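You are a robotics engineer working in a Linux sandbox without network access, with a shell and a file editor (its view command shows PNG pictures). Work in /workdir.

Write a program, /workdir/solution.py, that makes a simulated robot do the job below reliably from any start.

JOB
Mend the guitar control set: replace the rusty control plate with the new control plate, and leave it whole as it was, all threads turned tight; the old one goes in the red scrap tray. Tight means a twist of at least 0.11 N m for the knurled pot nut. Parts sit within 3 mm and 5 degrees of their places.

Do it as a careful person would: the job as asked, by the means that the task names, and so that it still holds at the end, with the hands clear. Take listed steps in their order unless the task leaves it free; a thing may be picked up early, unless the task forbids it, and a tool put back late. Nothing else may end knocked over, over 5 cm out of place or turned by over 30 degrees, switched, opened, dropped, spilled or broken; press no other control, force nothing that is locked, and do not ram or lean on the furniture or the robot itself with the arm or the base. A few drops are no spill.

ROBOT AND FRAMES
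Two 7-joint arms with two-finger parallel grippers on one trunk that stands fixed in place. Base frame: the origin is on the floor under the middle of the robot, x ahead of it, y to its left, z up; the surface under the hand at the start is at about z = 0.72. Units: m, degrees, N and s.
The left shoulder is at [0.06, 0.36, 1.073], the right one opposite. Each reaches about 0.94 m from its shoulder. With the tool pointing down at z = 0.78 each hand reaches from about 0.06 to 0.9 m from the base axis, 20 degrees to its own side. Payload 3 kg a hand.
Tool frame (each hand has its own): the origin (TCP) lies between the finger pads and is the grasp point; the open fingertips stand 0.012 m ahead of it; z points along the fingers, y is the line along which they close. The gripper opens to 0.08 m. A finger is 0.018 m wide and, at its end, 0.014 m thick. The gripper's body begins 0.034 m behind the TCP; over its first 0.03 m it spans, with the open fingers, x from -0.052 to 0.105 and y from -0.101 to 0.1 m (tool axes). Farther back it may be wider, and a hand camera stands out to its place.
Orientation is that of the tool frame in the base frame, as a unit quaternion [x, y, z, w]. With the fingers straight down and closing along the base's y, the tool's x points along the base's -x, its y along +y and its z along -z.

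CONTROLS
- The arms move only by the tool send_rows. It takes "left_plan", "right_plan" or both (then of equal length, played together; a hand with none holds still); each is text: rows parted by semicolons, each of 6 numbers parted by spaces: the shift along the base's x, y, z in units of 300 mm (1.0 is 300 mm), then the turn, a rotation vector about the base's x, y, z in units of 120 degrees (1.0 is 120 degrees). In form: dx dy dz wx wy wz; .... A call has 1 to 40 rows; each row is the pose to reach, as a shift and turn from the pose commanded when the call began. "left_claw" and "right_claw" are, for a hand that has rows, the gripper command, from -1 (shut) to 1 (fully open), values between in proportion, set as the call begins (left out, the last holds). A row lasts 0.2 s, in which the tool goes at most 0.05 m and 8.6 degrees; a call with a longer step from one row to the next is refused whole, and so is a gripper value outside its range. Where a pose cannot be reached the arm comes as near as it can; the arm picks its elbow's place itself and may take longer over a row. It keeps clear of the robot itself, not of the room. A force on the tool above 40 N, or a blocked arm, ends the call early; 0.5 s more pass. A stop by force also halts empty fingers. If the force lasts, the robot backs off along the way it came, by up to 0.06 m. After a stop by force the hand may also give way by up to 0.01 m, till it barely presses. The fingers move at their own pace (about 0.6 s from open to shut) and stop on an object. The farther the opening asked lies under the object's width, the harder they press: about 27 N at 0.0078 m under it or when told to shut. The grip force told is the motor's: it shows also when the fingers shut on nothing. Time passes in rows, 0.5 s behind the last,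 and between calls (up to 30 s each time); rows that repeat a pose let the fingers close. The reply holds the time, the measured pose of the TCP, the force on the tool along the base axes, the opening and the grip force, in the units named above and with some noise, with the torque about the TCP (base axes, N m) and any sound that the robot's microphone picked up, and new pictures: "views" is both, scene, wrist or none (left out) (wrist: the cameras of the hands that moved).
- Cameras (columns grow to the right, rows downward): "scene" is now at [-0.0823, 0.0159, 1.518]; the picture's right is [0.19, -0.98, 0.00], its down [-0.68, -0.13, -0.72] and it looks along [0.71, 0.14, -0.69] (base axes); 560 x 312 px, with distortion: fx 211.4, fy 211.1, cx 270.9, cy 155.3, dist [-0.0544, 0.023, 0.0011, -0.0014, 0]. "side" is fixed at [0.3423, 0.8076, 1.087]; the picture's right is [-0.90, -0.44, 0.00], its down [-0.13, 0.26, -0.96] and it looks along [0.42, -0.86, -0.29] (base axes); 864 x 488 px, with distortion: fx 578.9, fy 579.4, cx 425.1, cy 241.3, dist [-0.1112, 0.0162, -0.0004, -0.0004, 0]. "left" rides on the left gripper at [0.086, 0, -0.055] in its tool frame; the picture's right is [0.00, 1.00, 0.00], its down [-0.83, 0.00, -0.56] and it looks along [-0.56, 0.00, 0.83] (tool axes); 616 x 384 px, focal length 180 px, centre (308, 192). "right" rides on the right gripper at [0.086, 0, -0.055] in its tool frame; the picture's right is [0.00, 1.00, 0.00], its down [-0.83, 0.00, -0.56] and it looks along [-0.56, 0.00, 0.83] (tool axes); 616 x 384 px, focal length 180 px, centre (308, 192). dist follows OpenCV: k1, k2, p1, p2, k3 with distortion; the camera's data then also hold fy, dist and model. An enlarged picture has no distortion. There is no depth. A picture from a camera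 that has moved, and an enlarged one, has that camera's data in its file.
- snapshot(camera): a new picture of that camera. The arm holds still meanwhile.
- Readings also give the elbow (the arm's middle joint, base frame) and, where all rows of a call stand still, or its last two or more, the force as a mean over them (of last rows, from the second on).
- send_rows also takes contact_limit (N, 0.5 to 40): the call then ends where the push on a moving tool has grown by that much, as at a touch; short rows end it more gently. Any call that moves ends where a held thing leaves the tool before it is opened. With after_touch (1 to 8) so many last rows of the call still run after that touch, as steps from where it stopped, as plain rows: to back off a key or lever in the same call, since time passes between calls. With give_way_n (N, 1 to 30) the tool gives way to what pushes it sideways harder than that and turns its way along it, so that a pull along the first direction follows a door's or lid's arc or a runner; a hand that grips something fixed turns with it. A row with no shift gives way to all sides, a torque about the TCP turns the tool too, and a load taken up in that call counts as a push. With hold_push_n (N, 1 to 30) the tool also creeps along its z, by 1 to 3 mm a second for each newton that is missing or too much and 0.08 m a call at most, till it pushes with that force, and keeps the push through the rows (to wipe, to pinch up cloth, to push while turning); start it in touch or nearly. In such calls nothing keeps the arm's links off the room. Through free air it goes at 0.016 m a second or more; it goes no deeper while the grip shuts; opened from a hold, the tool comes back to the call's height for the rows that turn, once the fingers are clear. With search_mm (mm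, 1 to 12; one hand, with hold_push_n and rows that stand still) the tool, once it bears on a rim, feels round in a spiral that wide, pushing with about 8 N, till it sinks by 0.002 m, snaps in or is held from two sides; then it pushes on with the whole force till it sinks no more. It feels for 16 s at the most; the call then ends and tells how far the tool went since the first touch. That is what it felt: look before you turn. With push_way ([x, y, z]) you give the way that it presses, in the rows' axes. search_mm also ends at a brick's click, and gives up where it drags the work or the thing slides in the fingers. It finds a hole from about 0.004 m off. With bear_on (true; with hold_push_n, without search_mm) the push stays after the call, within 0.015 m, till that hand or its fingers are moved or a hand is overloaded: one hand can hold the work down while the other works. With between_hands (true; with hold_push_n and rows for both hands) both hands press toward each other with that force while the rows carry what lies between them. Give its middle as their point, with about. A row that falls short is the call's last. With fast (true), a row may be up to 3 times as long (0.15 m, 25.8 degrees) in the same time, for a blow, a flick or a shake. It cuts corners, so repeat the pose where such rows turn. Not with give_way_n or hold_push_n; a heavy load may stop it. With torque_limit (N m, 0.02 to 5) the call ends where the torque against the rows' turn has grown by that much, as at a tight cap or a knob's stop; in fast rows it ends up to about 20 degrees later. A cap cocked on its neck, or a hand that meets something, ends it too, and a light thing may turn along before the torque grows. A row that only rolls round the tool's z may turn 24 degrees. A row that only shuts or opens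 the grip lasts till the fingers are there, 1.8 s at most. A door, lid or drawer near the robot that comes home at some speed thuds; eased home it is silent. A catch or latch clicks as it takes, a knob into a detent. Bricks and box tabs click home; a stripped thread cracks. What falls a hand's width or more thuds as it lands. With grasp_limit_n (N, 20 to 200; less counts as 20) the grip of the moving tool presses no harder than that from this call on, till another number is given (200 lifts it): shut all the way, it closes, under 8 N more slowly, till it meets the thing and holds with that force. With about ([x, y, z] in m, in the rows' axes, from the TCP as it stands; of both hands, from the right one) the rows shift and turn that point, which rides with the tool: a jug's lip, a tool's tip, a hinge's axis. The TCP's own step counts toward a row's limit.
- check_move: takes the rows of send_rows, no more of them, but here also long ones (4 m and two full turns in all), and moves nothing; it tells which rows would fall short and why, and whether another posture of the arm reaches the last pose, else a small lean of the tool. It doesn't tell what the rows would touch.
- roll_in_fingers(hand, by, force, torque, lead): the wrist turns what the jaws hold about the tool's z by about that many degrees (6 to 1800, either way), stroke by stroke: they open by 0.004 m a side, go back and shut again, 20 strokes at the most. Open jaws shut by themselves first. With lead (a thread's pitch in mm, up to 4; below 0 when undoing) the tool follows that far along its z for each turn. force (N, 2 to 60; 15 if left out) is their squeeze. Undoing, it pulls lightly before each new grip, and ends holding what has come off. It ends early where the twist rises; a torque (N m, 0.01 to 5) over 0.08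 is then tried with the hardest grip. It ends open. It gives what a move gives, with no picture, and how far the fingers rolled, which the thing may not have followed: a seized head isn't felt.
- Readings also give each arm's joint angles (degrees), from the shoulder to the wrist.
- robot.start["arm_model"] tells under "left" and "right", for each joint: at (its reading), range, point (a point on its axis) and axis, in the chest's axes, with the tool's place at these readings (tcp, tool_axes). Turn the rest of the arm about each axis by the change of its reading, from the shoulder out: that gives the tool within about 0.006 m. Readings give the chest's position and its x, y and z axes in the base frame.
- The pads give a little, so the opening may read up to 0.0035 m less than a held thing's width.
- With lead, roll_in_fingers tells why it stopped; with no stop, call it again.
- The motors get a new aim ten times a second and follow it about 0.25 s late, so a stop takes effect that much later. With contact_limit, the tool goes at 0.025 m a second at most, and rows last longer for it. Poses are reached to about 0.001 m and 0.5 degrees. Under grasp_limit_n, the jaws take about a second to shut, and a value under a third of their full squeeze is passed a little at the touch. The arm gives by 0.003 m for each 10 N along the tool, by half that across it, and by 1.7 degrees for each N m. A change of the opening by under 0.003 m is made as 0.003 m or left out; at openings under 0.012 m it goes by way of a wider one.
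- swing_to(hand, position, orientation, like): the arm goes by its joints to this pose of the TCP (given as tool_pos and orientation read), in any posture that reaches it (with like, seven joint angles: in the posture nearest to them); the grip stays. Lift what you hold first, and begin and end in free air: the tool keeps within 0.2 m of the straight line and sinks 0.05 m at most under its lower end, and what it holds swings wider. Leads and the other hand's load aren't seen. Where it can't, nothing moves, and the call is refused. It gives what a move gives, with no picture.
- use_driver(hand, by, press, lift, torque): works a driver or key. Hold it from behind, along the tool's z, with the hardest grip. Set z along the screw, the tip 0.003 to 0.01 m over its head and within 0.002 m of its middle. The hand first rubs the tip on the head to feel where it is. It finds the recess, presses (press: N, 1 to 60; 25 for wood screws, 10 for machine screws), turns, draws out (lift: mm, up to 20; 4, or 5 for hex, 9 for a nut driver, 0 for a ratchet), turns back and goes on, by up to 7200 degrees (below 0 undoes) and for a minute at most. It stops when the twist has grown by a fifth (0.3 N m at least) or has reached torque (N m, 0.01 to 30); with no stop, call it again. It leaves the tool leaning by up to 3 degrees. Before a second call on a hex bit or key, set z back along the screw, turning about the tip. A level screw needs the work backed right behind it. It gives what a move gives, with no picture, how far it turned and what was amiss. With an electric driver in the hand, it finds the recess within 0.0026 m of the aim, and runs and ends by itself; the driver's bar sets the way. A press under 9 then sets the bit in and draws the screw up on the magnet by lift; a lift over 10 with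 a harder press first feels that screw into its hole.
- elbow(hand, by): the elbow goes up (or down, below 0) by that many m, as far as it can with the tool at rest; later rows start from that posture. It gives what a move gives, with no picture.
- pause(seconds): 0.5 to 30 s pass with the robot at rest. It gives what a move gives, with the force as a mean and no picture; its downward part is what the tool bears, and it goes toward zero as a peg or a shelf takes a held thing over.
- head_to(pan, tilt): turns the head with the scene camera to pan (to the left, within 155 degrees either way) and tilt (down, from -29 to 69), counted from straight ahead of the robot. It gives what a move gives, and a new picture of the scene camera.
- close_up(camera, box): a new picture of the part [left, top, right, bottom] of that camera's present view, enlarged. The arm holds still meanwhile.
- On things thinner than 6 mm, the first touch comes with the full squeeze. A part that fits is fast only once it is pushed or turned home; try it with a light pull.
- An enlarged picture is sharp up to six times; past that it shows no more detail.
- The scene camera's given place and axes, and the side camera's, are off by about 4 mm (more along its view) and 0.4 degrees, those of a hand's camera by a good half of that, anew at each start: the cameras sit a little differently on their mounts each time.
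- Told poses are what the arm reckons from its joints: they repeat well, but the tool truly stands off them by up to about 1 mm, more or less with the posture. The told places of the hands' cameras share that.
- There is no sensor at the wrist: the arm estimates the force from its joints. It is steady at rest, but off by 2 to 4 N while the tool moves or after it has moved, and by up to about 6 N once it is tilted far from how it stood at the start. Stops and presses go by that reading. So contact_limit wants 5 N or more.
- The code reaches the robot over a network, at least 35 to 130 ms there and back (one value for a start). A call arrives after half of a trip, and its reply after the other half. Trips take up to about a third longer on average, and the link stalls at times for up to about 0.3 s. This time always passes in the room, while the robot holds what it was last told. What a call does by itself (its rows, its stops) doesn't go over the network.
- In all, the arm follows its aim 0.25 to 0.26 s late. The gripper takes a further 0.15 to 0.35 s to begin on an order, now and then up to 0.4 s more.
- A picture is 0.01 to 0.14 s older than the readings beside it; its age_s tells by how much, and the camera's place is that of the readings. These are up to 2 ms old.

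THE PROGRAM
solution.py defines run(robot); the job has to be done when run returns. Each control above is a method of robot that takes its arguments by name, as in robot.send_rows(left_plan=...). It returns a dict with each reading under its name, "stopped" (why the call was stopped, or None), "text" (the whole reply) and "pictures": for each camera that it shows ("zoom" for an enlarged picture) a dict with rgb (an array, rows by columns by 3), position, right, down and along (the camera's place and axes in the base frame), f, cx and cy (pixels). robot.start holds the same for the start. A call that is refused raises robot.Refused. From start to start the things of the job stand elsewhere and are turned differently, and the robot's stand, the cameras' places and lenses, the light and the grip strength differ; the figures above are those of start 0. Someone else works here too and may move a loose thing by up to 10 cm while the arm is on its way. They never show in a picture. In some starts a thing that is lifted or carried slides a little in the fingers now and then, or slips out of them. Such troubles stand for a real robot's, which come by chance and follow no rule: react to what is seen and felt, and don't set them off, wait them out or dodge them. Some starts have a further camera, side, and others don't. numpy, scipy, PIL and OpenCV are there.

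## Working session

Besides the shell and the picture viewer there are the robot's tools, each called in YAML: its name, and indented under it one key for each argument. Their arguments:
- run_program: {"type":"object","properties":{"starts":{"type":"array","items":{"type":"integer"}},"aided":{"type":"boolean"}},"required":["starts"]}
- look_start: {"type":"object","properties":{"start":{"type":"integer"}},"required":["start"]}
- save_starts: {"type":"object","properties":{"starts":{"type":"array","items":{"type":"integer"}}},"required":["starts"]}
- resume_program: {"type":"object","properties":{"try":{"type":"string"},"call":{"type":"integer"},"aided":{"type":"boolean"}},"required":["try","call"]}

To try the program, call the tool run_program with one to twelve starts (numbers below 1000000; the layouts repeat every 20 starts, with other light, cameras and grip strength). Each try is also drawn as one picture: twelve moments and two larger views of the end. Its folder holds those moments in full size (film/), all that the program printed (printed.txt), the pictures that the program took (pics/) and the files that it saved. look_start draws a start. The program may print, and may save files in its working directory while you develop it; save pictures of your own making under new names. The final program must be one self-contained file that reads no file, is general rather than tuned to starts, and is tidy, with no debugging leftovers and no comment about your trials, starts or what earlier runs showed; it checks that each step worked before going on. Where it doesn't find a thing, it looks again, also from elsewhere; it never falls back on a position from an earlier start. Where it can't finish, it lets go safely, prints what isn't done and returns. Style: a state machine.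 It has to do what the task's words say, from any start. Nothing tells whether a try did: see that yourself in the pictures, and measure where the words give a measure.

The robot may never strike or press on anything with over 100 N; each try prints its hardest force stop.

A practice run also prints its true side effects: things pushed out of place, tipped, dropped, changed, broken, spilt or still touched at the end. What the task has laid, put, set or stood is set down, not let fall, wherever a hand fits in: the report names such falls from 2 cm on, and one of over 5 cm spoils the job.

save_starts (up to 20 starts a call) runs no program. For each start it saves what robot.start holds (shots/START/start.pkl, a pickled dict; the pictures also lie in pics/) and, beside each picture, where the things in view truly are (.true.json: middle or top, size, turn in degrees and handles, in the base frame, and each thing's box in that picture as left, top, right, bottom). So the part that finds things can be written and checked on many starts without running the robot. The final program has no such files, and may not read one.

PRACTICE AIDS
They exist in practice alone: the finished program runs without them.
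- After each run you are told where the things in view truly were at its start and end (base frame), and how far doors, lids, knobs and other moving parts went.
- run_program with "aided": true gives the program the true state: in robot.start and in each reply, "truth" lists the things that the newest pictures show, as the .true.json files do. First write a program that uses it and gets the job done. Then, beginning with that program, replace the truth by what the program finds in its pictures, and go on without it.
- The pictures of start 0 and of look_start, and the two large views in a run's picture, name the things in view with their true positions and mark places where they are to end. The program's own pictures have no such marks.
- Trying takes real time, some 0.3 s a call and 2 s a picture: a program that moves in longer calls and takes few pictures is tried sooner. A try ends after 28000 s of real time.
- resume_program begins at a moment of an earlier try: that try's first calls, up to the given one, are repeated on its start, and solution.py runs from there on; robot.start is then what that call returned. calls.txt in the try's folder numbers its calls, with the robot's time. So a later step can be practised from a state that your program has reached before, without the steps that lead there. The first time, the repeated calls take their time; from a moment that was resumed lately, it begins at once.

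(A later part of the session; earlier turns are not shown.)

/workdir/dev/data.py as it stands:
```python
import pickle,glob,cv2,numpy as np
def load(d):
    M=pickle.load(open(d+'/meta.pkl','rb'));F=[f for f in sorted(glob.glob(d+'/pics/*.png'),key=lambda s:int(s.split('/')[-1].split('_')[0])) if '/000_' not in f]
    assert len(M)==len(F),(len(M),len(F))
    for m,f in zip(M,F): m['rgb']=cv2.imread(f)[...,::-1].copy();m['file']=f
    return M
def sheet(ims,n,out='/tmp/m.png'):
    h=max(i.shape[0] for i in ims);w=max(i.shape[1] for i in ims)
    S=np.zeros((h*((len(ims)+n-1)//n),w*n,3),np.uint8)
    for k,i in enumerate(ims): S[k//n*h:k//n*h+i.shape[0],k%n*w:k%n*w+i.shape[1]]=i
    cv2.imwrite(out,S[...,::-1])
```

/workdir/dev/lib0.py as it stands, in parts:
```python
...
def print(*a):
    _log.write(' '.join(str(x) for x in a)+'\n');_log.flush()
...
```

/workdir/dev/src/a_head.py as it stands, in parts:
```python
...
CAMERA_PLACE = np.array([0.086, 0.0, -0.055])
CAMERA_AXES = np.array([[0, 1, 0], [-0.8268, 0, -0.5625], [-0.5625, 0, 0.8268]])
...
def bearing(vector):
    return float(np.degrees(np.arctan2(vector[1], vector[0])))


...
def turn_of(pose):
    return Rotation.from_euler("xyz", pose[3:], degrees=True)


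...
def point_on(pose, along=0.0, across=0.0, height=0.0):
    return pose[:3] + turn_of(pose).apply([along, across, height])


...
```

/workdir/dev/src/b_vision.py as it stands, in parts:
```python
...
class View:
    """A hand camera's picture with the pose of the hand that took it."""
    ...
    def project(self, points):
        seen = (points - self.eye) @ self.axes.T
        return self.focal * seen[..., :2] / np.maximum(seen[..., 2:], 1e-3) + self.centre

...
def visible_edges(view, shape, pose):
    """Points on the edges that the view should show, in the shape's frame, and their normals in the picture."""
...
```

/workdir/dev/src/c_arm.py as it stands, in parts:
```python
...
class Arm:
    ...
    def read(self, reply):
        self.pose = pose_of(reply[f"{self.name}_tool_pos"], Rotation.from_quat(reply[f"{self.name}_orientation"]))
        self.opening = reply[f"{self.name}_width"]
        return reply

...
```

```bash
cd /workdir; cut -c1-210 runs/015_start4/log.txt | sed -n '1,135p'
```

```text
   0    0.0 == survey
   0    0.0   cand [0, 0] ['0.89 [585.  70. 729. -90.]', '0.63 [585. 105. 729. -90.]', '0.59 [585.  35. 729. -90.]']
   1    4.1     l 6 [-154.   140.3  -61.1    0.     0.     0. ] o=80  -> [ 419.2  450.2 1000.1] h=-0.1 tl=0.2 w=80.0 g=0.1 F=[0.6, -0.2, -1.9] Mz=0.14 
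   2    6.5     r 9 [-116.  -329.1  -62.8    0.     0.     0. ] o=80  -> [ 419.1 -450.   999.5] h=0.1 tl=0.2 w=80.0 g=0.0 F=[-0.3, 0.5, 1.2] Mz=-0.06 
   2    6.5  - calibrate
   3    9.2     l 11 [ 165.8 -380.2 -141.1    0.1    0.1    0.1]   -> [585.1  70.1 858.7] h=0.0 tl=0.3 w=80.0 g=0.1 F=[-0.2, -1.0, -0.8] Mz=0.14 
   4    9.2       TRUE new control plate [0.545, 0.265, 0.739] -90.0 0
   4    9.2       TRUE knurled pot nut [0.585, 0.066, 0.775] -90.0 0
   4    9.2       TRUE knurled pot nut [0.585, 0.012, 0.775] -90.0 0
   4    9.2       TRUE knurled control knob [0.585, 0.066, 0.79] -90.0 0
   4    9.2       TRUE knurled control knob [0.585, 0.012, 0.79] -90.0 0
   4    9.2       TRUE rusty control plate [0.585, 0.07, 0.771] -90.0 0
   4    9.2       TRUE harness holder [0.585, 0.07, 0.761] -90.0 0
   4    9.2       TRUE repair parts board [0.595, 0.07, 0.729] -90.0 0
   4    9.2       TRUE red scrap tray [0.595, -0.13, 0.74] -90.0 0
   4    9.2       TRUE repair leaflet [0.818, 0.003, 0.853] -90.0 0
   4    9.2       TRUE blue flannel [0.73, -0.351, 0.737] None None
   4    9.2   fit HOLDER [4] q=0.59 [585.5  68.4 729.    0.    0.  -90. ] d [ 0.5 -1.6  0.   0.   0.   0. ] 
   5   11.8     l 8 [  0.4  -1.7 -29.7  -0.2  -0.2  57. ]   -> [586.6  68.3 828.8] h=56.9 tl=0.3 w=80.0 g=0.1 F=[0.1, 0.3, -0.3] Mz=0.13 
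   7   14.3     l 9 [ -1.1   0.1  35.2   0.3   0.2 -69.9]   -> [585.5  68.4 864.7] h=-12.9 tl=0.3 w=80.0 g=0.1 F=[-0.2, 0.0, -0.1] Mz=-0.05 
   9   16.8     l 9 [ -0.   -0.  -25.7   0.1   0.3 -70.2]   -> [584.9  68.4 838.5] h=-83.2 tl=0.3 w=80.0 g=0.0 F=[0.1, -0.3, -0.3] Mz=0.1 
  11   19.2     l 9 [  0.6  -0.   25.5  -0.2   0.2 -69.8]   -> [585.7  67.8 864. ] h=-153.1 tl=0.4 w=80.0 g=0.0 F=[0.2, 0.1, 0.0] Mz=0.14 
  13   21.7     l 9 [ -0.2   0.6 -35.   -0.4   0.  -70. ]   -> [585.2  69.1 829.5] h=-223.3 tl=0.5 w=80.0 g=0.0 F=[-0.5, 0.1, -0.2] Mz=0.16 
  14   21.7   fit HOLDER [6, 8, 10, 12, 14] q=0.83 [584.9  69.7 729.    0.    0.  -90.2] d [-0.5  1.4  0.   0.   0.  -0.2] [ 1.3  2.5 -2.   0.3  0.2 -0.1]
  14   21.7   fit HOLDER [6, 8, 10, 12, 14] q=0.84 [585.   69.7 729.    0.    0.  -90.1] d [ 0. -0.  0.  0.  0.  0.] [ 1.4  2.5 -2.3  0.3  0.3 -0.1]
  14   21.7  - search tray  
  15   26.9     l 21 [-30.2   0.5 112.1   0.2   0.4 167.4]   -> [555.3  69.5 940.8] h=-55.2 tl=0.1 w=80.0 g=0.0 F=[0.5, -0.8, -0.6] Mz=0.24 
  16   28.8     l 7 [-10.3   0.3  38.2  -0.   -0.1  55. ]   -> [545.4  69.5 979.2] h=0.1 tl=0.3 w=80.0 g=0.2 F=[0.8, 1.1, -0.8] Mz=0.2 
  17   28.8   cand [17] ['1.08 [ 595.  -127.8  729.     0. ]', '0.66 [ 647.5 -127.8  729.     0. ]', '0.65 [647.5 -77.8 729.   90. ]']
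  18   31.7     l 7 [  49.6 -197.3 -130.2    0.1    0.2   -0.3]   -> [ 594.3 -127.7  849.1] h=-0.6 tl=0.3 w=80.0 g=0.1 F=[0.6, -1.4, -0.4] Mz=0.1 
  20   34.7     l 12 [  0.7  -0.1  -0.1  -0.3   0.1 -89.6]   -> [ 595.8 -127.1  848.7] h=-90.6 tl=0.2 w=80.0 g=0.1 F=[0.4, -0.2, 0.1] Mz=0.19 
  21   34.7   fit TRAY [19, 21] q=0.55 [ 594.8 -129.7  729.     0.     0.    -0.1] d [-0.2 -1.9  0.   0.   0.  -0.1] 
  21   34.7  - search new plate  
  22   37.8     l 12 [-50.8 196.9 139.3  -0.1  -0.1  90.5]   -> [544.5  69.4 988.5] h=0.2 tl=0.4 w=80.0 g=0.1 F=[1.7, -1.4, -0.3] Mz=0.2 
  23   37.8   cand [23] ['0.83 [543.  263.7 738.  -90. ]', '0.60 [543.  291.7 738.  -90. ]', '0.59 [723.  129.7 738.   90. ]']
  24   41.0     l 6 [  -1.5  194.3 -130.5    0.2    0.3   -0.4]   -> [542.7 263.1 858.5] h=-0.2 tl=0.3 w=80.0 g=0.0 F=[-0.4, -1.2, 0.0] Mz=0.16 
  26   44.0     l 12 [  0.3   0.6  -0.5   0.    0.4 -89.9]   -> [543.  264.5 857.6] h=-90.3 tl=0.3 w=80.0 g=0.1 F=[-0.4, -0.8, -0.3] Mz=0.17 
  27   44.0   fit PLATE [25, 27] q=0.89 [544.8 265.  737.3   0.    0.  -90.2] d [ 1.8  1.3 -0.7  0.   0.  -0.2] 
  27   44.0   fit PLATE [25, 27] q=0.33 [544.8 264.9 738.1   0.    0.   90. ] d [ 1.8  1.2  0.1  0.   0.  -0. ] 
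  27   44.0 == pull_knob outer knob
  27   44.0  - free_spot outer knob
  28   47.2     l 12 [ -68.  -194.5   21.4   -0.3   -0.3   90.2]   -> [475.6  69.1 878.5] h=0.3 tl=0.1 w=80.0 g=0.1 F=[0.6, -1.3, -0.3] Mz=0.24 
  30   48.6     l 1 [0. 0. 0. 0. 0. 0.] o=33  -> [475.5  69.3 878.7] h=0.2 tl=0.1 w=32.5 g=0.1 F=[0.8, -1.0, -0.2] Mz=0.21 
  31   50.0     l 4 [109.3 -57.6 -49.7  -0.   -0.1  -0.4]   -> [584.7  12.4 829.1] h=-0.3 tl=0.1 w=32.5 g=0.1 F=[-0.1, -0.1, 0.5] Mz=0.06 
  32   50.0   fit HOLDER [32] q=0.89 [584.9  70.5 729.    0.    0.  -90. ] d [-0.1  0.8  0.   0.   0.   0.1] 
  33   52.3     l 8 [  0.2   0.1 -35.1   0.1  -0.    0.3]  {'contact_limit': 9} -> [585.1  12.4 794.6] h=0.2 tl=0.3 w=32.5 g=0.0 F=[1.2, -0.8, -0.9] Mz=0.19 
  34   53.5     l 1 [0. 0. 0. 0. 0. 0.] o=0  -> [585.1  12.2 794.6] h=0.2 tl=0.3 w=18.9 g=26.6 F=[1.4, -1.5, -1.0] Mz=0.23 
  35   56.0     l 10 [ 0.  0. 20.  0.  0.  0.]   -> [585.4  12.3 814.7] h=0.2 tl=0.3 w=18.9 g=27.4 F=[-0.6, -0.6, -0.7] Mz=0.17 ['heard: pop']
  35   56.0  - set_down 
  36   56.8     l 1 [ 0.   0.  11.3  0.   0.   0. ]   -> [584.7  12.5 825.2] h=0.2 tl=0.2 w=18.9 g=26.8 F=[0.2, 0.3, -0.5] Mz=0.08 
  37   58.2     l 4 [-67.7  39.4   0.8   0.1   0.1  -0.4]   -> [517.   51.6 826.1] h=-0.2 tl=0.3 w=18.9 g=26.8 F=[-0.3, -1.1, -1.2] Mz=0.14 
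  38   59.3     l 3 [ -0.    0.3 -53.1  -0.1  -0.2   0.1]   -> [517.7  51.5 772.5] h=-0.3 tl=0.3 w=18.9 g=27.2 F=[1.1, -0.3, -1.1] Mz=0.13 
  39   60.1     l 1 [-0.7  0.4  0.  -0.2  0.1  0.2]   -> [516.5  52.3 772.7] h=0.2 tl=0.5 w=18.9 g=27.1 F=[1.5, 0.2, -1.1] Mz=0.08 
  40   60.9     l 1 [ 0.5 -0.4 -0.2  0.3  0.3 -0.4]   -> [516.5  52.4 772.4] h=-0.3 tl=0.4 w=18.9 g=27.2 F=[1.7, -0.8, -1.2] Mz=0.14 
  41   61.7     l 1 [ 0.5 -0.5  0.1 -0.1 -0.3  0.2]   -> [517.8  51.3 772.6] h=-0.2 tl=0.3 w=18.9 g=26.9 F=[0.7, -1.0, -1.6] Mz=0.17 
  42   63.2     l 5 [ -0.8   0.6 -23.6  -0.2   0.2   0.1]  {'contact_limit': 9} -> [517.3  51.7 750. ] h=-0.3 tl=0.3 w=18.9 g=26.9 F=[-0.3, -0.4, -0.3] Mz=0.14 
  43   65.3     l 20 [  0.   0. -20.   0.   0.   0.]  {'contact_limit': 5} -> [516.5  52.1 743.7] h=-0.3 tl=0.3 w=18.9 g=26.8 F=[0.6, 0.1, 1.5] Mz=0.1 ["stopped in row 8 (left hand): the force on the tool chang
  44   66.7     l 1 [0. 0. 0. 0. 0. 0.] o=29  -> [516.6  52.1 743.7] h=-0.3 tl=0.3 w=28.8 g=0.1 F=[0.7, 0.3, 1.5] Mz=0.1 
  45   68.1     l 4 [ 0.  0. 35.  0.  0.  0.]   -> [516.8  52.5 778.7] h=-0.3 tl=0.3 w=28.8 g=0.0 F=[0.4, -0.9, -0.2] Mz=0.17 
  46   68.1       TRUE knurled control knob [0.517, 0.052, 0.739] -91.0 0
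  46   68.1   fit KNOB [46] q=0.69 [516.9  52.2 729.    0.    0.  -90.6] d [0.5 0.1 0.  0.  0.  0. ] 
  46   68.1 == pull_knob middle knob
  46   68.1  - free_spot middle knob
  47   69.2     l 2 [ 0.   0.  47.3  0.   0.   0. ]   -> [516.5  52.1 825.7] h=-0.3 tl=0.3 w=28.8 g=0.2 F=[0.8, 0.7, -0.9] Mz=0.05 
  48   70.9     l 2 [-41.6  18.4  53.3   0.2  -0.2   0.3]   -> [476.3  69.9 880.2] h=0.2 tl=0.1 w=28.8 g=0.1 F=[1.1, -0.9, -0.6] Mz=0.17 
  50   73.1     l 1 [0. 0. 0. 0. 0. 0.] o=33  -> [474.9  70.7 879. ] h=0.2 tl=0.2 w=32.8 g=0.0 F=[0.4, -0.9, -0.6] Mz=0.14 
  51   74.5     l 4 [110.   -4.2 -50.   -0.1  -0.1  -0.2]   -> [584.8  66.1 829.4] h=0.1 tl=0.2 w=32.8 g=0.0 F=[0.2, 0.7, -0.6] Mz=0.12 
  52   74.5   fit HOLDER [52] q=0.91 [583.9  70.1 729.    0.    0.  -90. ] d [-1.  -0.3  0.   0.   0.   0. ] 
  53   75.4     l 1 [-0.9  0.   0.   0.2  0.  -0.1]   -> [584.1  66.3 829.3] h=0.2 tl=0.3 w=32.8 g=0.2 F=[1.0, 1.5, -0.6] Mz=0.07 
  54   76.2     l 1 [-0.2 -0.2  0.1 -0.2  0.1 -0.2]   -> [583.8  65.8 829.3] h=-0.3 tl=0.3 w=32.8 g=0.1 F=[-0.2, 1.8, -0.4] Mz=0.13 
  55   77.0     l 1 [0.1 0.3 0.1 0.2 0.2 0.4]   -> [583.7  66.  829. ] h=0.2 tl=0.5 w=32.8 g=0.0 F=[0.1, 0.9, -0.3] Mz=0.15 
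  56   79.2     l 8 [  0.2   0.1 -35.   -0.3  -0.3  -0.2]  {'contact_limit': 9} -> [584.4  66.5 794.5] h=0.1 tl=0.0 w=32.8 g=0.1 F=[-0.2, 1.1, -0.8] Mz=0.21 
  57   80.5     l 1 [0. 0. 0. 0. 0. 0.] o=0  -> [584.4  66.4 794.2] h=0.1 tl=0.0 w=18.9 g=26.8 F=[-0.1, 0.2, -1.1] Mz=0.22 
  58   83.1     l 10 [ 0.  0. 20.  0.  0.  0.]   -> [584.2  66.6 814.7] h=0.2 tl=0.1 w=18.9 g=27.2 F=[-0.9, -0.9, -1.0] Mz=0.15 ['heard: pop']
  58   83.1  - set_down 
  59   83.9     l 1 [ 0.   0.  11.3 -0.   0.   0. ]   -> [584.1  66.8 825.6] h=0.2 tl=0.1 w=18.9 g=27.1 F=[-0.9, 0.3, -0.5] Mz=0.12 
  60   85.3     l 4 [-67.2  35.7   0.4  -0.   -0.1  -0.2]   -> [516.7 102.  826.2] h=-0.2 tl=0.4 w=18.9 g=27.2 F=[0.4, 0.1, -1.0] Mz=0.18 
  61   86.4     l 3 [  0.2   0.5 -53.2   0.2   0.3   0.2]   -> [517.1 102.7 772.5] h=-0.1 tl=0.3 w=18.9 g=27.1 F=[0.0, -0.7, -0.5] Mz=0.24 
  62   87.2     l 1 [-0.2 -0.2  0.   0.2  0.1  0.1]   -> [517.2 102.5 772.5] h=-0.2 tl=0.3 w=18.9 g=27.0 F=[0.1, -0.5, -0.4] Mz=0.22 
  63   88.0     l 1 [-0.3 -0.   0.  -0.3  0.   0.2]   -> [517.2 102.6 772.4] h=0.5 tl=0.3 w=18.9 g=27.1 F=[0.1, -0.2, -0.5] Mz=0.23 
  64   88.8     l 1 [-0.3 -0.1  0.1 -0.3  0.  -0.5]   -> [516.5 102.7 773.1] h=-0.1 tl=0.6 w=18.9 g=27.3 F=[0.0, -0.9, 0.2] Mz=0.22 
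  65   90.3     l 5 [  0.4  -0.2 -24.1   0.3  -0.5   0.1]  {'contact_limit': 9} -> [516.9 102.6 748.8] h=-0.1 tl=0.3 w=18.9 g=27.5 F=[-0.9, 0.3, -0.7] Mz=0.3 
  66   92.4     l 20 [  0.   0. -20.   0.   0.   0.]  {'contact_limit': 5} -> [517.3 102.4 743.6] h=-0.1 tl=0.3 w=18.9 g=27.3 F=[-0.7, 0.0, 0.5] Mz=0.08 ["stopped in row 8 (left hand): the force on the tool cha
  67   93.4     l 1 [0. 0. 0. 0. 0. 0.] o=29  -> [517.3 102.4 743.6] h=-0.1 tl=0.3 w=28.8 g=0.0 F=[-0.6, 0.0, 0.2] Mz=0.08 
  68   94.8     l 4 [ 0.  0. 35.  0.  0.  0.]   -> [516.6 102.4 778.5] h=-0.1 tl=0.3 w=28.8 g=0.1 F=[0.1, -0.3, -2.1] Mz=0.11 
  69   94.8       TRUE knurled pot nut [0.584, 0.067, 0.775] -90.0 0
  69   94.8       TRUE knurled pot nut [0.584, 0.013, 0.775] -90.0 0
  69   94.8       TRUE knurled control knob [0.518, 0.103, 0.739] -90.0 0
  69   94.8       TRUE rusty control plate [0.584, 0.071, 0.771] -90.0 0
  69   94.8       TRUE harness holder [0.584, 0.071, 0.761] -90.0 0
  69   94.8   fit KNOB [69] q=0.61 [517.7 102.5 729.    0.    0.  -90.2] d [0.3 0.1 0.  0.  0.  0. ] 
  69   94.8 == undo_nut outer nut
  69   94.8  - free_spot outer nut
  70   95.8     l 2 [ 0.   0.  47.5  0.   0.   0. ]   -> [516.4 102.7 825.5] h=-0.1 tl=0.3 w=28.8 g=0.1 F=[-0.2, 0.7, -0.8] Mz=0.16 
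  71   96.9     l 2 [-42.5 -32.7  53.5   0.2   0.1   0.2]   -> [473.9  69.2 879.7] h=0.5 tl=0.3 w=28.8 g=0.0 F=[-0.6, 0.0, 0.4] Mz=0.12 
  73   98.3     l 1 [0. 0. 0. 0. 0. 0.] o=24  -> [474.2  69.5 879.6] h=0.5 tl=0.3 w=24.8 g=0.0 F=[-0.5, 0.2, -0.2] Mz=0.09 
  74   99.7     l 4 [109.7 -57.4 -53.6  -0.2   0.1  -0.4]   -> [584.5  11.6 826.1] h=-0.3 tl=0.2 w=24.8 g=0.0 F=[0.0, 0.2, -0.9] Mz=0.04 
  75  100.5     l 1 [-0.6  0.5 -5.9 -0.2 -0.   0.4]   -> [583.3  12.9 820.2] h=0.2 tl=0.6 w=24.8 g=0.0 F=[0.0, -0.1, -1.9] Mz=0.07 
  76  100.5   fit HOLDER [76] q=0.76 [584.4  70.9 729.    0.    0.  -90.1] d [ 0.5  0.8  0.   0.   0.  -0.1] 
  77  101.3     l 1 [ 1.   0.   0.   0.5  0.3 -0.3]   -> [584.4  13.  820.6] h=-0.3 tl=0.3 w=24.8 g=0.1 F=[0.5, -0.4, -1.1] Mz=0.09 
  78  102.1     l 1 [-0.1 -0.1 -0.4 -0.  -0.3  0.3]   -> [584.5  12.3 819.4] h=0.3 tl=0.3 w=24.8 g=0.1 F=[0.5, -0.5, -1.5] Mz=0.1 
  79  102.9     l 1 [-0.2  0.6  0.8 -0.1  0.2 -0.4]   -> [584.3  12.8 820.5] h=-0.3 tl=0.3 w=24.8 g=0.1 F=[0.7, -1.3, -1.2] Mz=0.09 
  80  104.9     l 7 [  0.    0.1 -32.   -0.   -0.3   0.3]  {'contact_limit': 9} -> [584.1  13.2 788.7] h=-0.2 tl=0.2 w=24.8 g=0.1 F=[0.9, 0.6, 0.7] Mz=0.08 
  81  106.6     l 9 [ 0.  0. -9.  0.  0.  0.]  {'contact_limit': 5} -> [583.9  13.  784.7] h=-0.2 tl=0.2 w=24.8 g=0.0 F=[0.4, 1.0, 0.7] Mz=0.09 ["stopped in row 6 (left hand): the force on the tool changed by a
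  82  107.4     l 1 [0.  0.  1.5 0.  0.  0. ]   -> [583.8  13.3 785.7] h=-0.2 tl=0.2 w=24.8 g=0.0 F=[-0.2, 0.9, 0.2] Mz=0.07 
  83  109.9     l 10 [   0.     0.     0.     0.     0.  -222.3]   -> [584.2  13.2 786. ] h=-222.6 tl=0.3 w=24.8 g=0.0 F=[0.3, -0.3, -1.1] Mz=0.17 
  84  110.7     l 1 [ 0.1 -0.3 -0.5 -0.3 -0.   0.1]   -> [584.3  13.3 786. ] h=-222.1 tl=0.3 w=24.8 g=0.0 F=[0.8, -0.5, -0.8] Mz=0.14 
  85  111.6     l 1 [ 0.  -0.4 -0.5  0.3  0.  -0.4]   -> [583.9  12.4 785. ] h=-222.6 tl=0.3 w=24.8 g=0.0 F=[0.0, -1.2, -1.1] Mz=0.18 
  86  112.3     l 1 [ 0.4  0.5  0.5 -0.2 -0.2  0.1]   -> [585.   12.6 785.9] h=-222.6 tl=0.3 w=24.8 g=0.1 F=[0.1, -0.9, -1.3] Mz=0.22 
  87  113.5     l 1 [0. 0. 0. 0. 0. 0.] o=0  -> [584.3  12.8 785.9] h=-222.6 tl=0.2 w=14.9 g=27.0 F=[1.2, -1.2, -1.2] Mz=0.26 
  88  116.5     l 12 [  0.    0.    0.6   0.    0.  270. ]   -> [585.   13.6 786.2] h=47.6 tl=0.1 w=14.1 g=27.1 F=[-1.6, -0.8, 0.1] Mz=0.19 
  89  117.5     l 1 [0. 0. 0. 0. 0. 0.] o=24  -> [585.3  12.6 786.3] h=47.5 tl=0.1 w=24.0 g=0.1 F=[0.9, -1.0, -0.6] Mz=0.1 
  90  120.5     l 12 [   0.    0.    0.    0.    0. -270.]   -> [585.2  13.2 785.9] h=-223.1 tl=0.3 w=24.0 g=0.0 F=[-0.5, -0.1, 1.0] Mz=0.1 
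  91  121.2     l 1 [-0.9 -0.3  0.2  0.1 -0.3  0.6]   -> [583.8  12.7 786.4] h=-222.2 tl=0.3 w=24.0 g=0.1 F=[0.1, 0.3, 0.6] Mz=0.13 
  92  122.0     l 1 [ 0.5  0.2 -0.3 -0.   0.3 -0.3]   -> [583.9  12.7 786.3] h=-222.2 tl=0.2 w=24.0 g=0.1 F=[0.1, 0.4, 0.5] Mz=0.15 
  93  122.8     l 1 [ 0.4  0.2 -0.2  0.1  0.2 -0.3]   -> [584.9  13.2 785.8] h=-222.7 tl=0.3 w=24.0 g=0.0 F=[-0.1, -0.2, -0.3] Mz=0.06 
  94  124.0     l 1 [0. 0. 0. 0. 0. 0.] o=0  -> [584.8  13.  785.8] h=-222.7 tl=0.3 w=14.1 g=27.0 F=[-0.6, -0.2, -0.1] Mz=0.05 
  95  126.9     l 12 [  0.    0.    0.6   0.    0.  270. ]   -> [584.9  13.2 786.2] h=47.5 tl=0.3 w=14.1 g=27.5 F=[-1.7, -1.5, -1.8] Mz=0.23 
  96  128.1     l 1 [0. 0. 0. 0. 0. 0.] o=24  -> [584.9  13.2 786.2] h=47.5 tl=0.3 w=24.0 g=0.1 F=[-1.1, -1.2, -1.7] Mz=0.23 
  97  131.3     l 12 [   0.    0.    0.    0.    0. -270.]   -> [584.6  12.9 787. ] h=-222.8 tl=0.5 w=24.0 g=0.1 F=[0.5, 0.0, 0.4] Mz=0.25 
  98  132.0     l 1 [-0.3  0.  -0.3 -0.2 -0.4  0.3]   -> [584.1  12.7 786.6] h=-222.5 tl=0.1 w=24.0 g=0.1 F=[-0.4, -0.4, 0.3] Mz=0.18 
  99  133.2     l 1 [0. 0. 0. 0. 0. 0.] o=0  -> [584.7  12.9 786.2] h=-222.5 tl=0.3 w=14.1 g=26.6 F=[0.0, -1.0, -0.2] Mz=0.28 
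 100  136.2     l 12 [  0.    0.    0.6   0.    0.  270. ]   -> [585.1  13.1 786.7] h=47.5 tl=0.5 w=14.1 g=27.3 F=[3.7, -1.0, -1.3] Mz=0.06 
 101  137.2     l 1 [0. 0. 0. 0. 0. 0.] o=24  -> [584.3  13.  786.7] h=47.6 tl=0.6 w=24.0 g=0.1 F=[-0.1, -0.1, -0.4] Mz=0.08 
 102  140.1     l 12 [   0.     0.     0.     0.     0.  -270.1]   -> [584.5  12.7 787.1] h=-223.1 tl=0.3 w=24.0 g=0.2 F=[-0.1, -0.8, -0.7] Mz=0.06 
 103  141.3     l 1 [0. 0. 0. 0. 0. 0.] o=0  -> [584.6  12.8 787. ] h=-222.3 tl=0.2 w=14.1 g=27.0 F=[0.7, -0.9, -0.5] Mz=0.11 
 104  144.3     l 12 [  0.    0.    0.6   0.    0.  270. ]   -> [584.7  13.  787.5] h=47.6 tl=0.3 w=14.1 g=26.7 F=[-0.3, -1.2, -0.3] Mz=0.01 
 105  145.4     l 1 [0. 0. 0. 0. 0. 0.] o=24  -> [584.8  13.1 787.5] h=47.6 tl=0.4 w=24.0 g=0.0 F=[0.2, -1.8, -0.2] Mz=0.01 
 106  148.4     l 12 [   0.     0.     0.     0.     0.  -270.1]   -> [584.3  13.4 787.3] h=-223.1 tl=0.5 w=24.0 g=0.0 F=[1.0, -0.3, -0.8] Mz=-0.09 
 107  149.2     l 1 [ 0.  -0.5  0.6  0.2  0.4  0.6]   -> [584.8  12.2 788.2] h=-222.3 tl=0.2 w=24.0 g=0.0 F=[0.2, 1.3, -1.0] Mz=0.1 
 108  149.9     l 1 [-0.5  0.7 -0.3  0.2 -0.1 -0.2]   -> [583.5  12.7 787.3] h=-222.3 tl=0.3 w=24.0 g=0.1 F=[0.3, 0.7, -0.8] Mz=0.13 
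 109  150.7     l 1 [ 0.8  0.2  0.6 -0.3 -0.1 -0.2]   -> [584.7  12.7 788.4] h=-222.3 tl=0.3 w=24.0 g=0.1 F=[0.1, 0.2, -1.1] Mz=0.15 
 110  152.1     l 1 [0. 0. 0. 0. 0. 0.] o=0  -> [584.6  13.  788.4] h=-222.3 tl=0.2 w=14.1 g=27.1 F=[-0.2, -1.9, -0.1] Mz=0.11 
 111  155.1     l 12 [  0.    0.    0.6   0.    0.  270. ]   -> [585.1  13.3 788.9] h=47.6 tl=0.1 w=14.1 g=26.8 F=[-1.8, 0.8, -0.8] Mz=0.2 
 112  156.2     l 1 [0. 0. 0. 0. 0. 0.] o=24  -> [585.2  13.4 789. ] h=47.5 tl=0.2 w=24.0 g=0.1 F=[-0.4, 0.8, -0.9] Mz=0.18 
```

View /workdir/runs/015_start4/film.png

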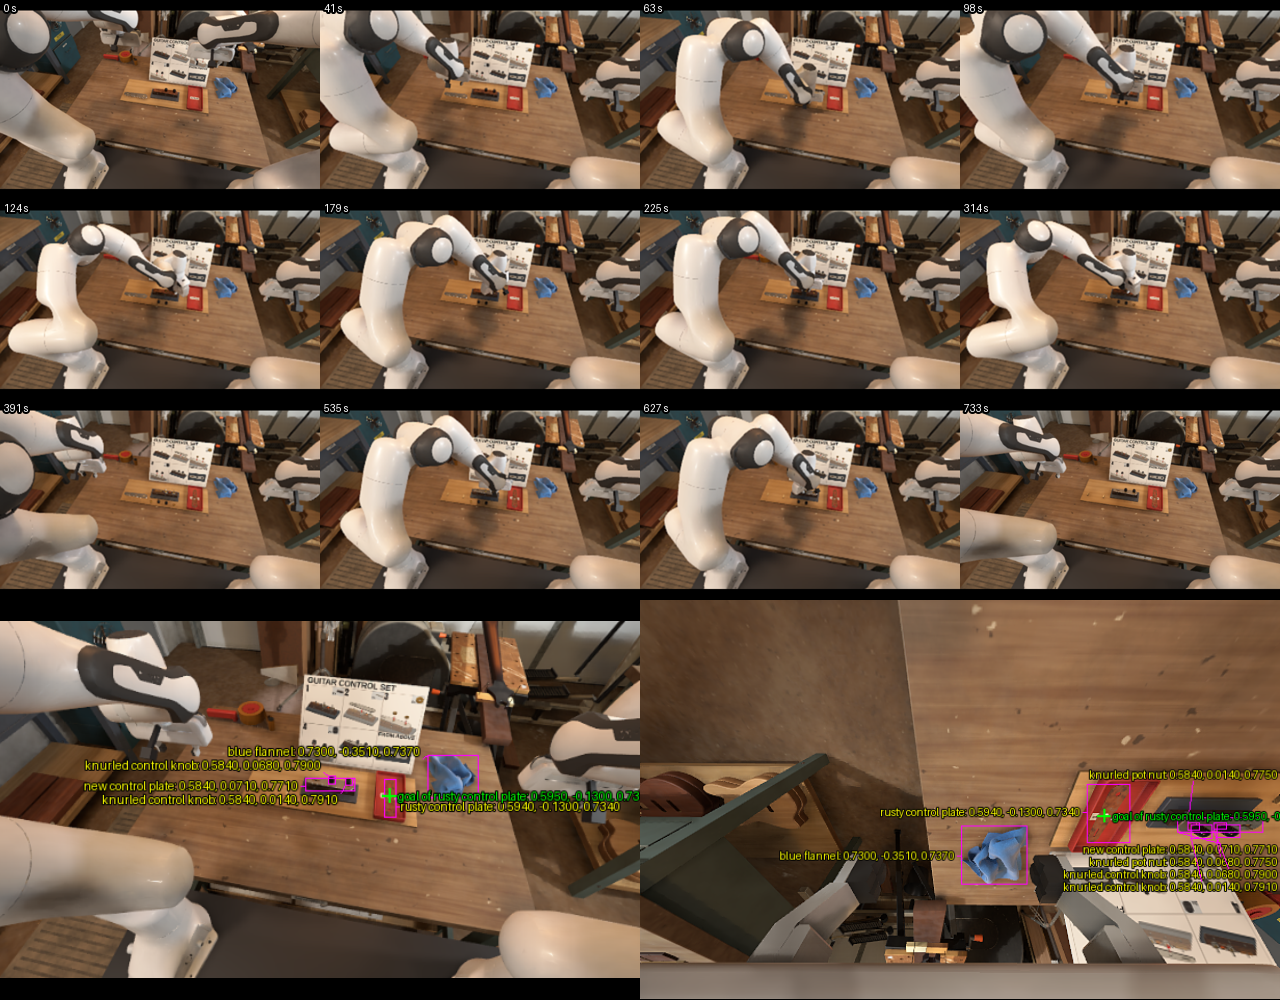

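```bash
cd /workdir/dev; cat > rd.py <<'EOF'
import pickle,glob,json,os,sys
exec(open('/workdir/dev/src/a_head.py').read()+open('/workdir/dev/src/b_vision.py').read())
from data import sheet
np.set_printoptions(precision=2,suppress=True,linewidth=200)
def rundir(r): return glob.glob(f'/workdir/runs/{r}*')[0]
class Run:
    def __init__(s,r):
        s.d=rundir(r);D=pickle.load(open(s.d+'/meta.pkl','rb'));s.meta={m['n']:m for m in D['meta'] if 'hand' in m};s.fits=D['fits'];s.snap=D['snap']
    def file(s,n): return glob.glob(f'{s.d}/pics/{n:03d}_*.png')[0]
    def view(s,n,mount=None):
        m=s.meta[n];rgb=cv2.imread(s.file(n))[...,::-1]
        v=View(dict(rgb=rgb,f=m['f'],cx=m['cx'],cy=m['cy']),m['hand'],m['opening'],m['mount'] if mount is None else mount);v.rgb=rgb.copy();v.n=n;return v
def draw(v,shape,pose,col=(0,255,0),im=None):
    im=v.rgb.copy() if im is None else im
    pts,_=visible_edges(v,shape,pose)
    for u in v.project(pose[:3]+turn_of(pose).apply(pts)): cv2.circle(im,tuple(int(round(a*8)) for a in u),5,col,-1,cv2.LINE_AA,3)
    cv2.putText(im,str(v.n),(3,14),0,.5,(255,255,0),1)
    return im
def P(p): return np.r_[np.array(p[:3])*1000,p[3:]]
EOF
cat > t2.py <<'EOF'
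from rd import *
R=Run('015_start4')
for n,m in R.meta.items():
    J=json.load(open(R.file(n)[:-4]+'.json'))
    A=np.array([J['right'],J['down'],J['along']]);A0=CAMERA_AXES@turn_of(m['hand']).as_matrix().T
    E=Rotation.from_matrix(A.T@A0).as_rotvec(degrees=True)
    d=(m['told']-point_on(m['hand'],*CAMERA_PLACE))*1000
    print(n,m['cam'],round(bearing(turn_of(m['hand']).apply([-1,0,0]))),d,turn_of(m['hand']).inv().apply(d),E,turn_of(m['hand']).inv().apply(E),J['age_s'])
EOF
python3 t2.py | head -40
```

```text
Traceback (most recent call last):
  File "/workdir/dev/t2.py", line 4, in <module>
    J=json.load(open(R.file(n)[:-4]+'.json'))
                     ~~~~~~^^^
  File "/workdir/dev/rd.py", line 9, in file
    def file(s,n): return glob.glob(f'{s.d}/pics/{n:03d}_*.png')[0]
                          ~~~~~~~~~~~~~~~~~~~~~~~~~~~~~~~~~~~~~~^^^
IndexError: list index out of range
```

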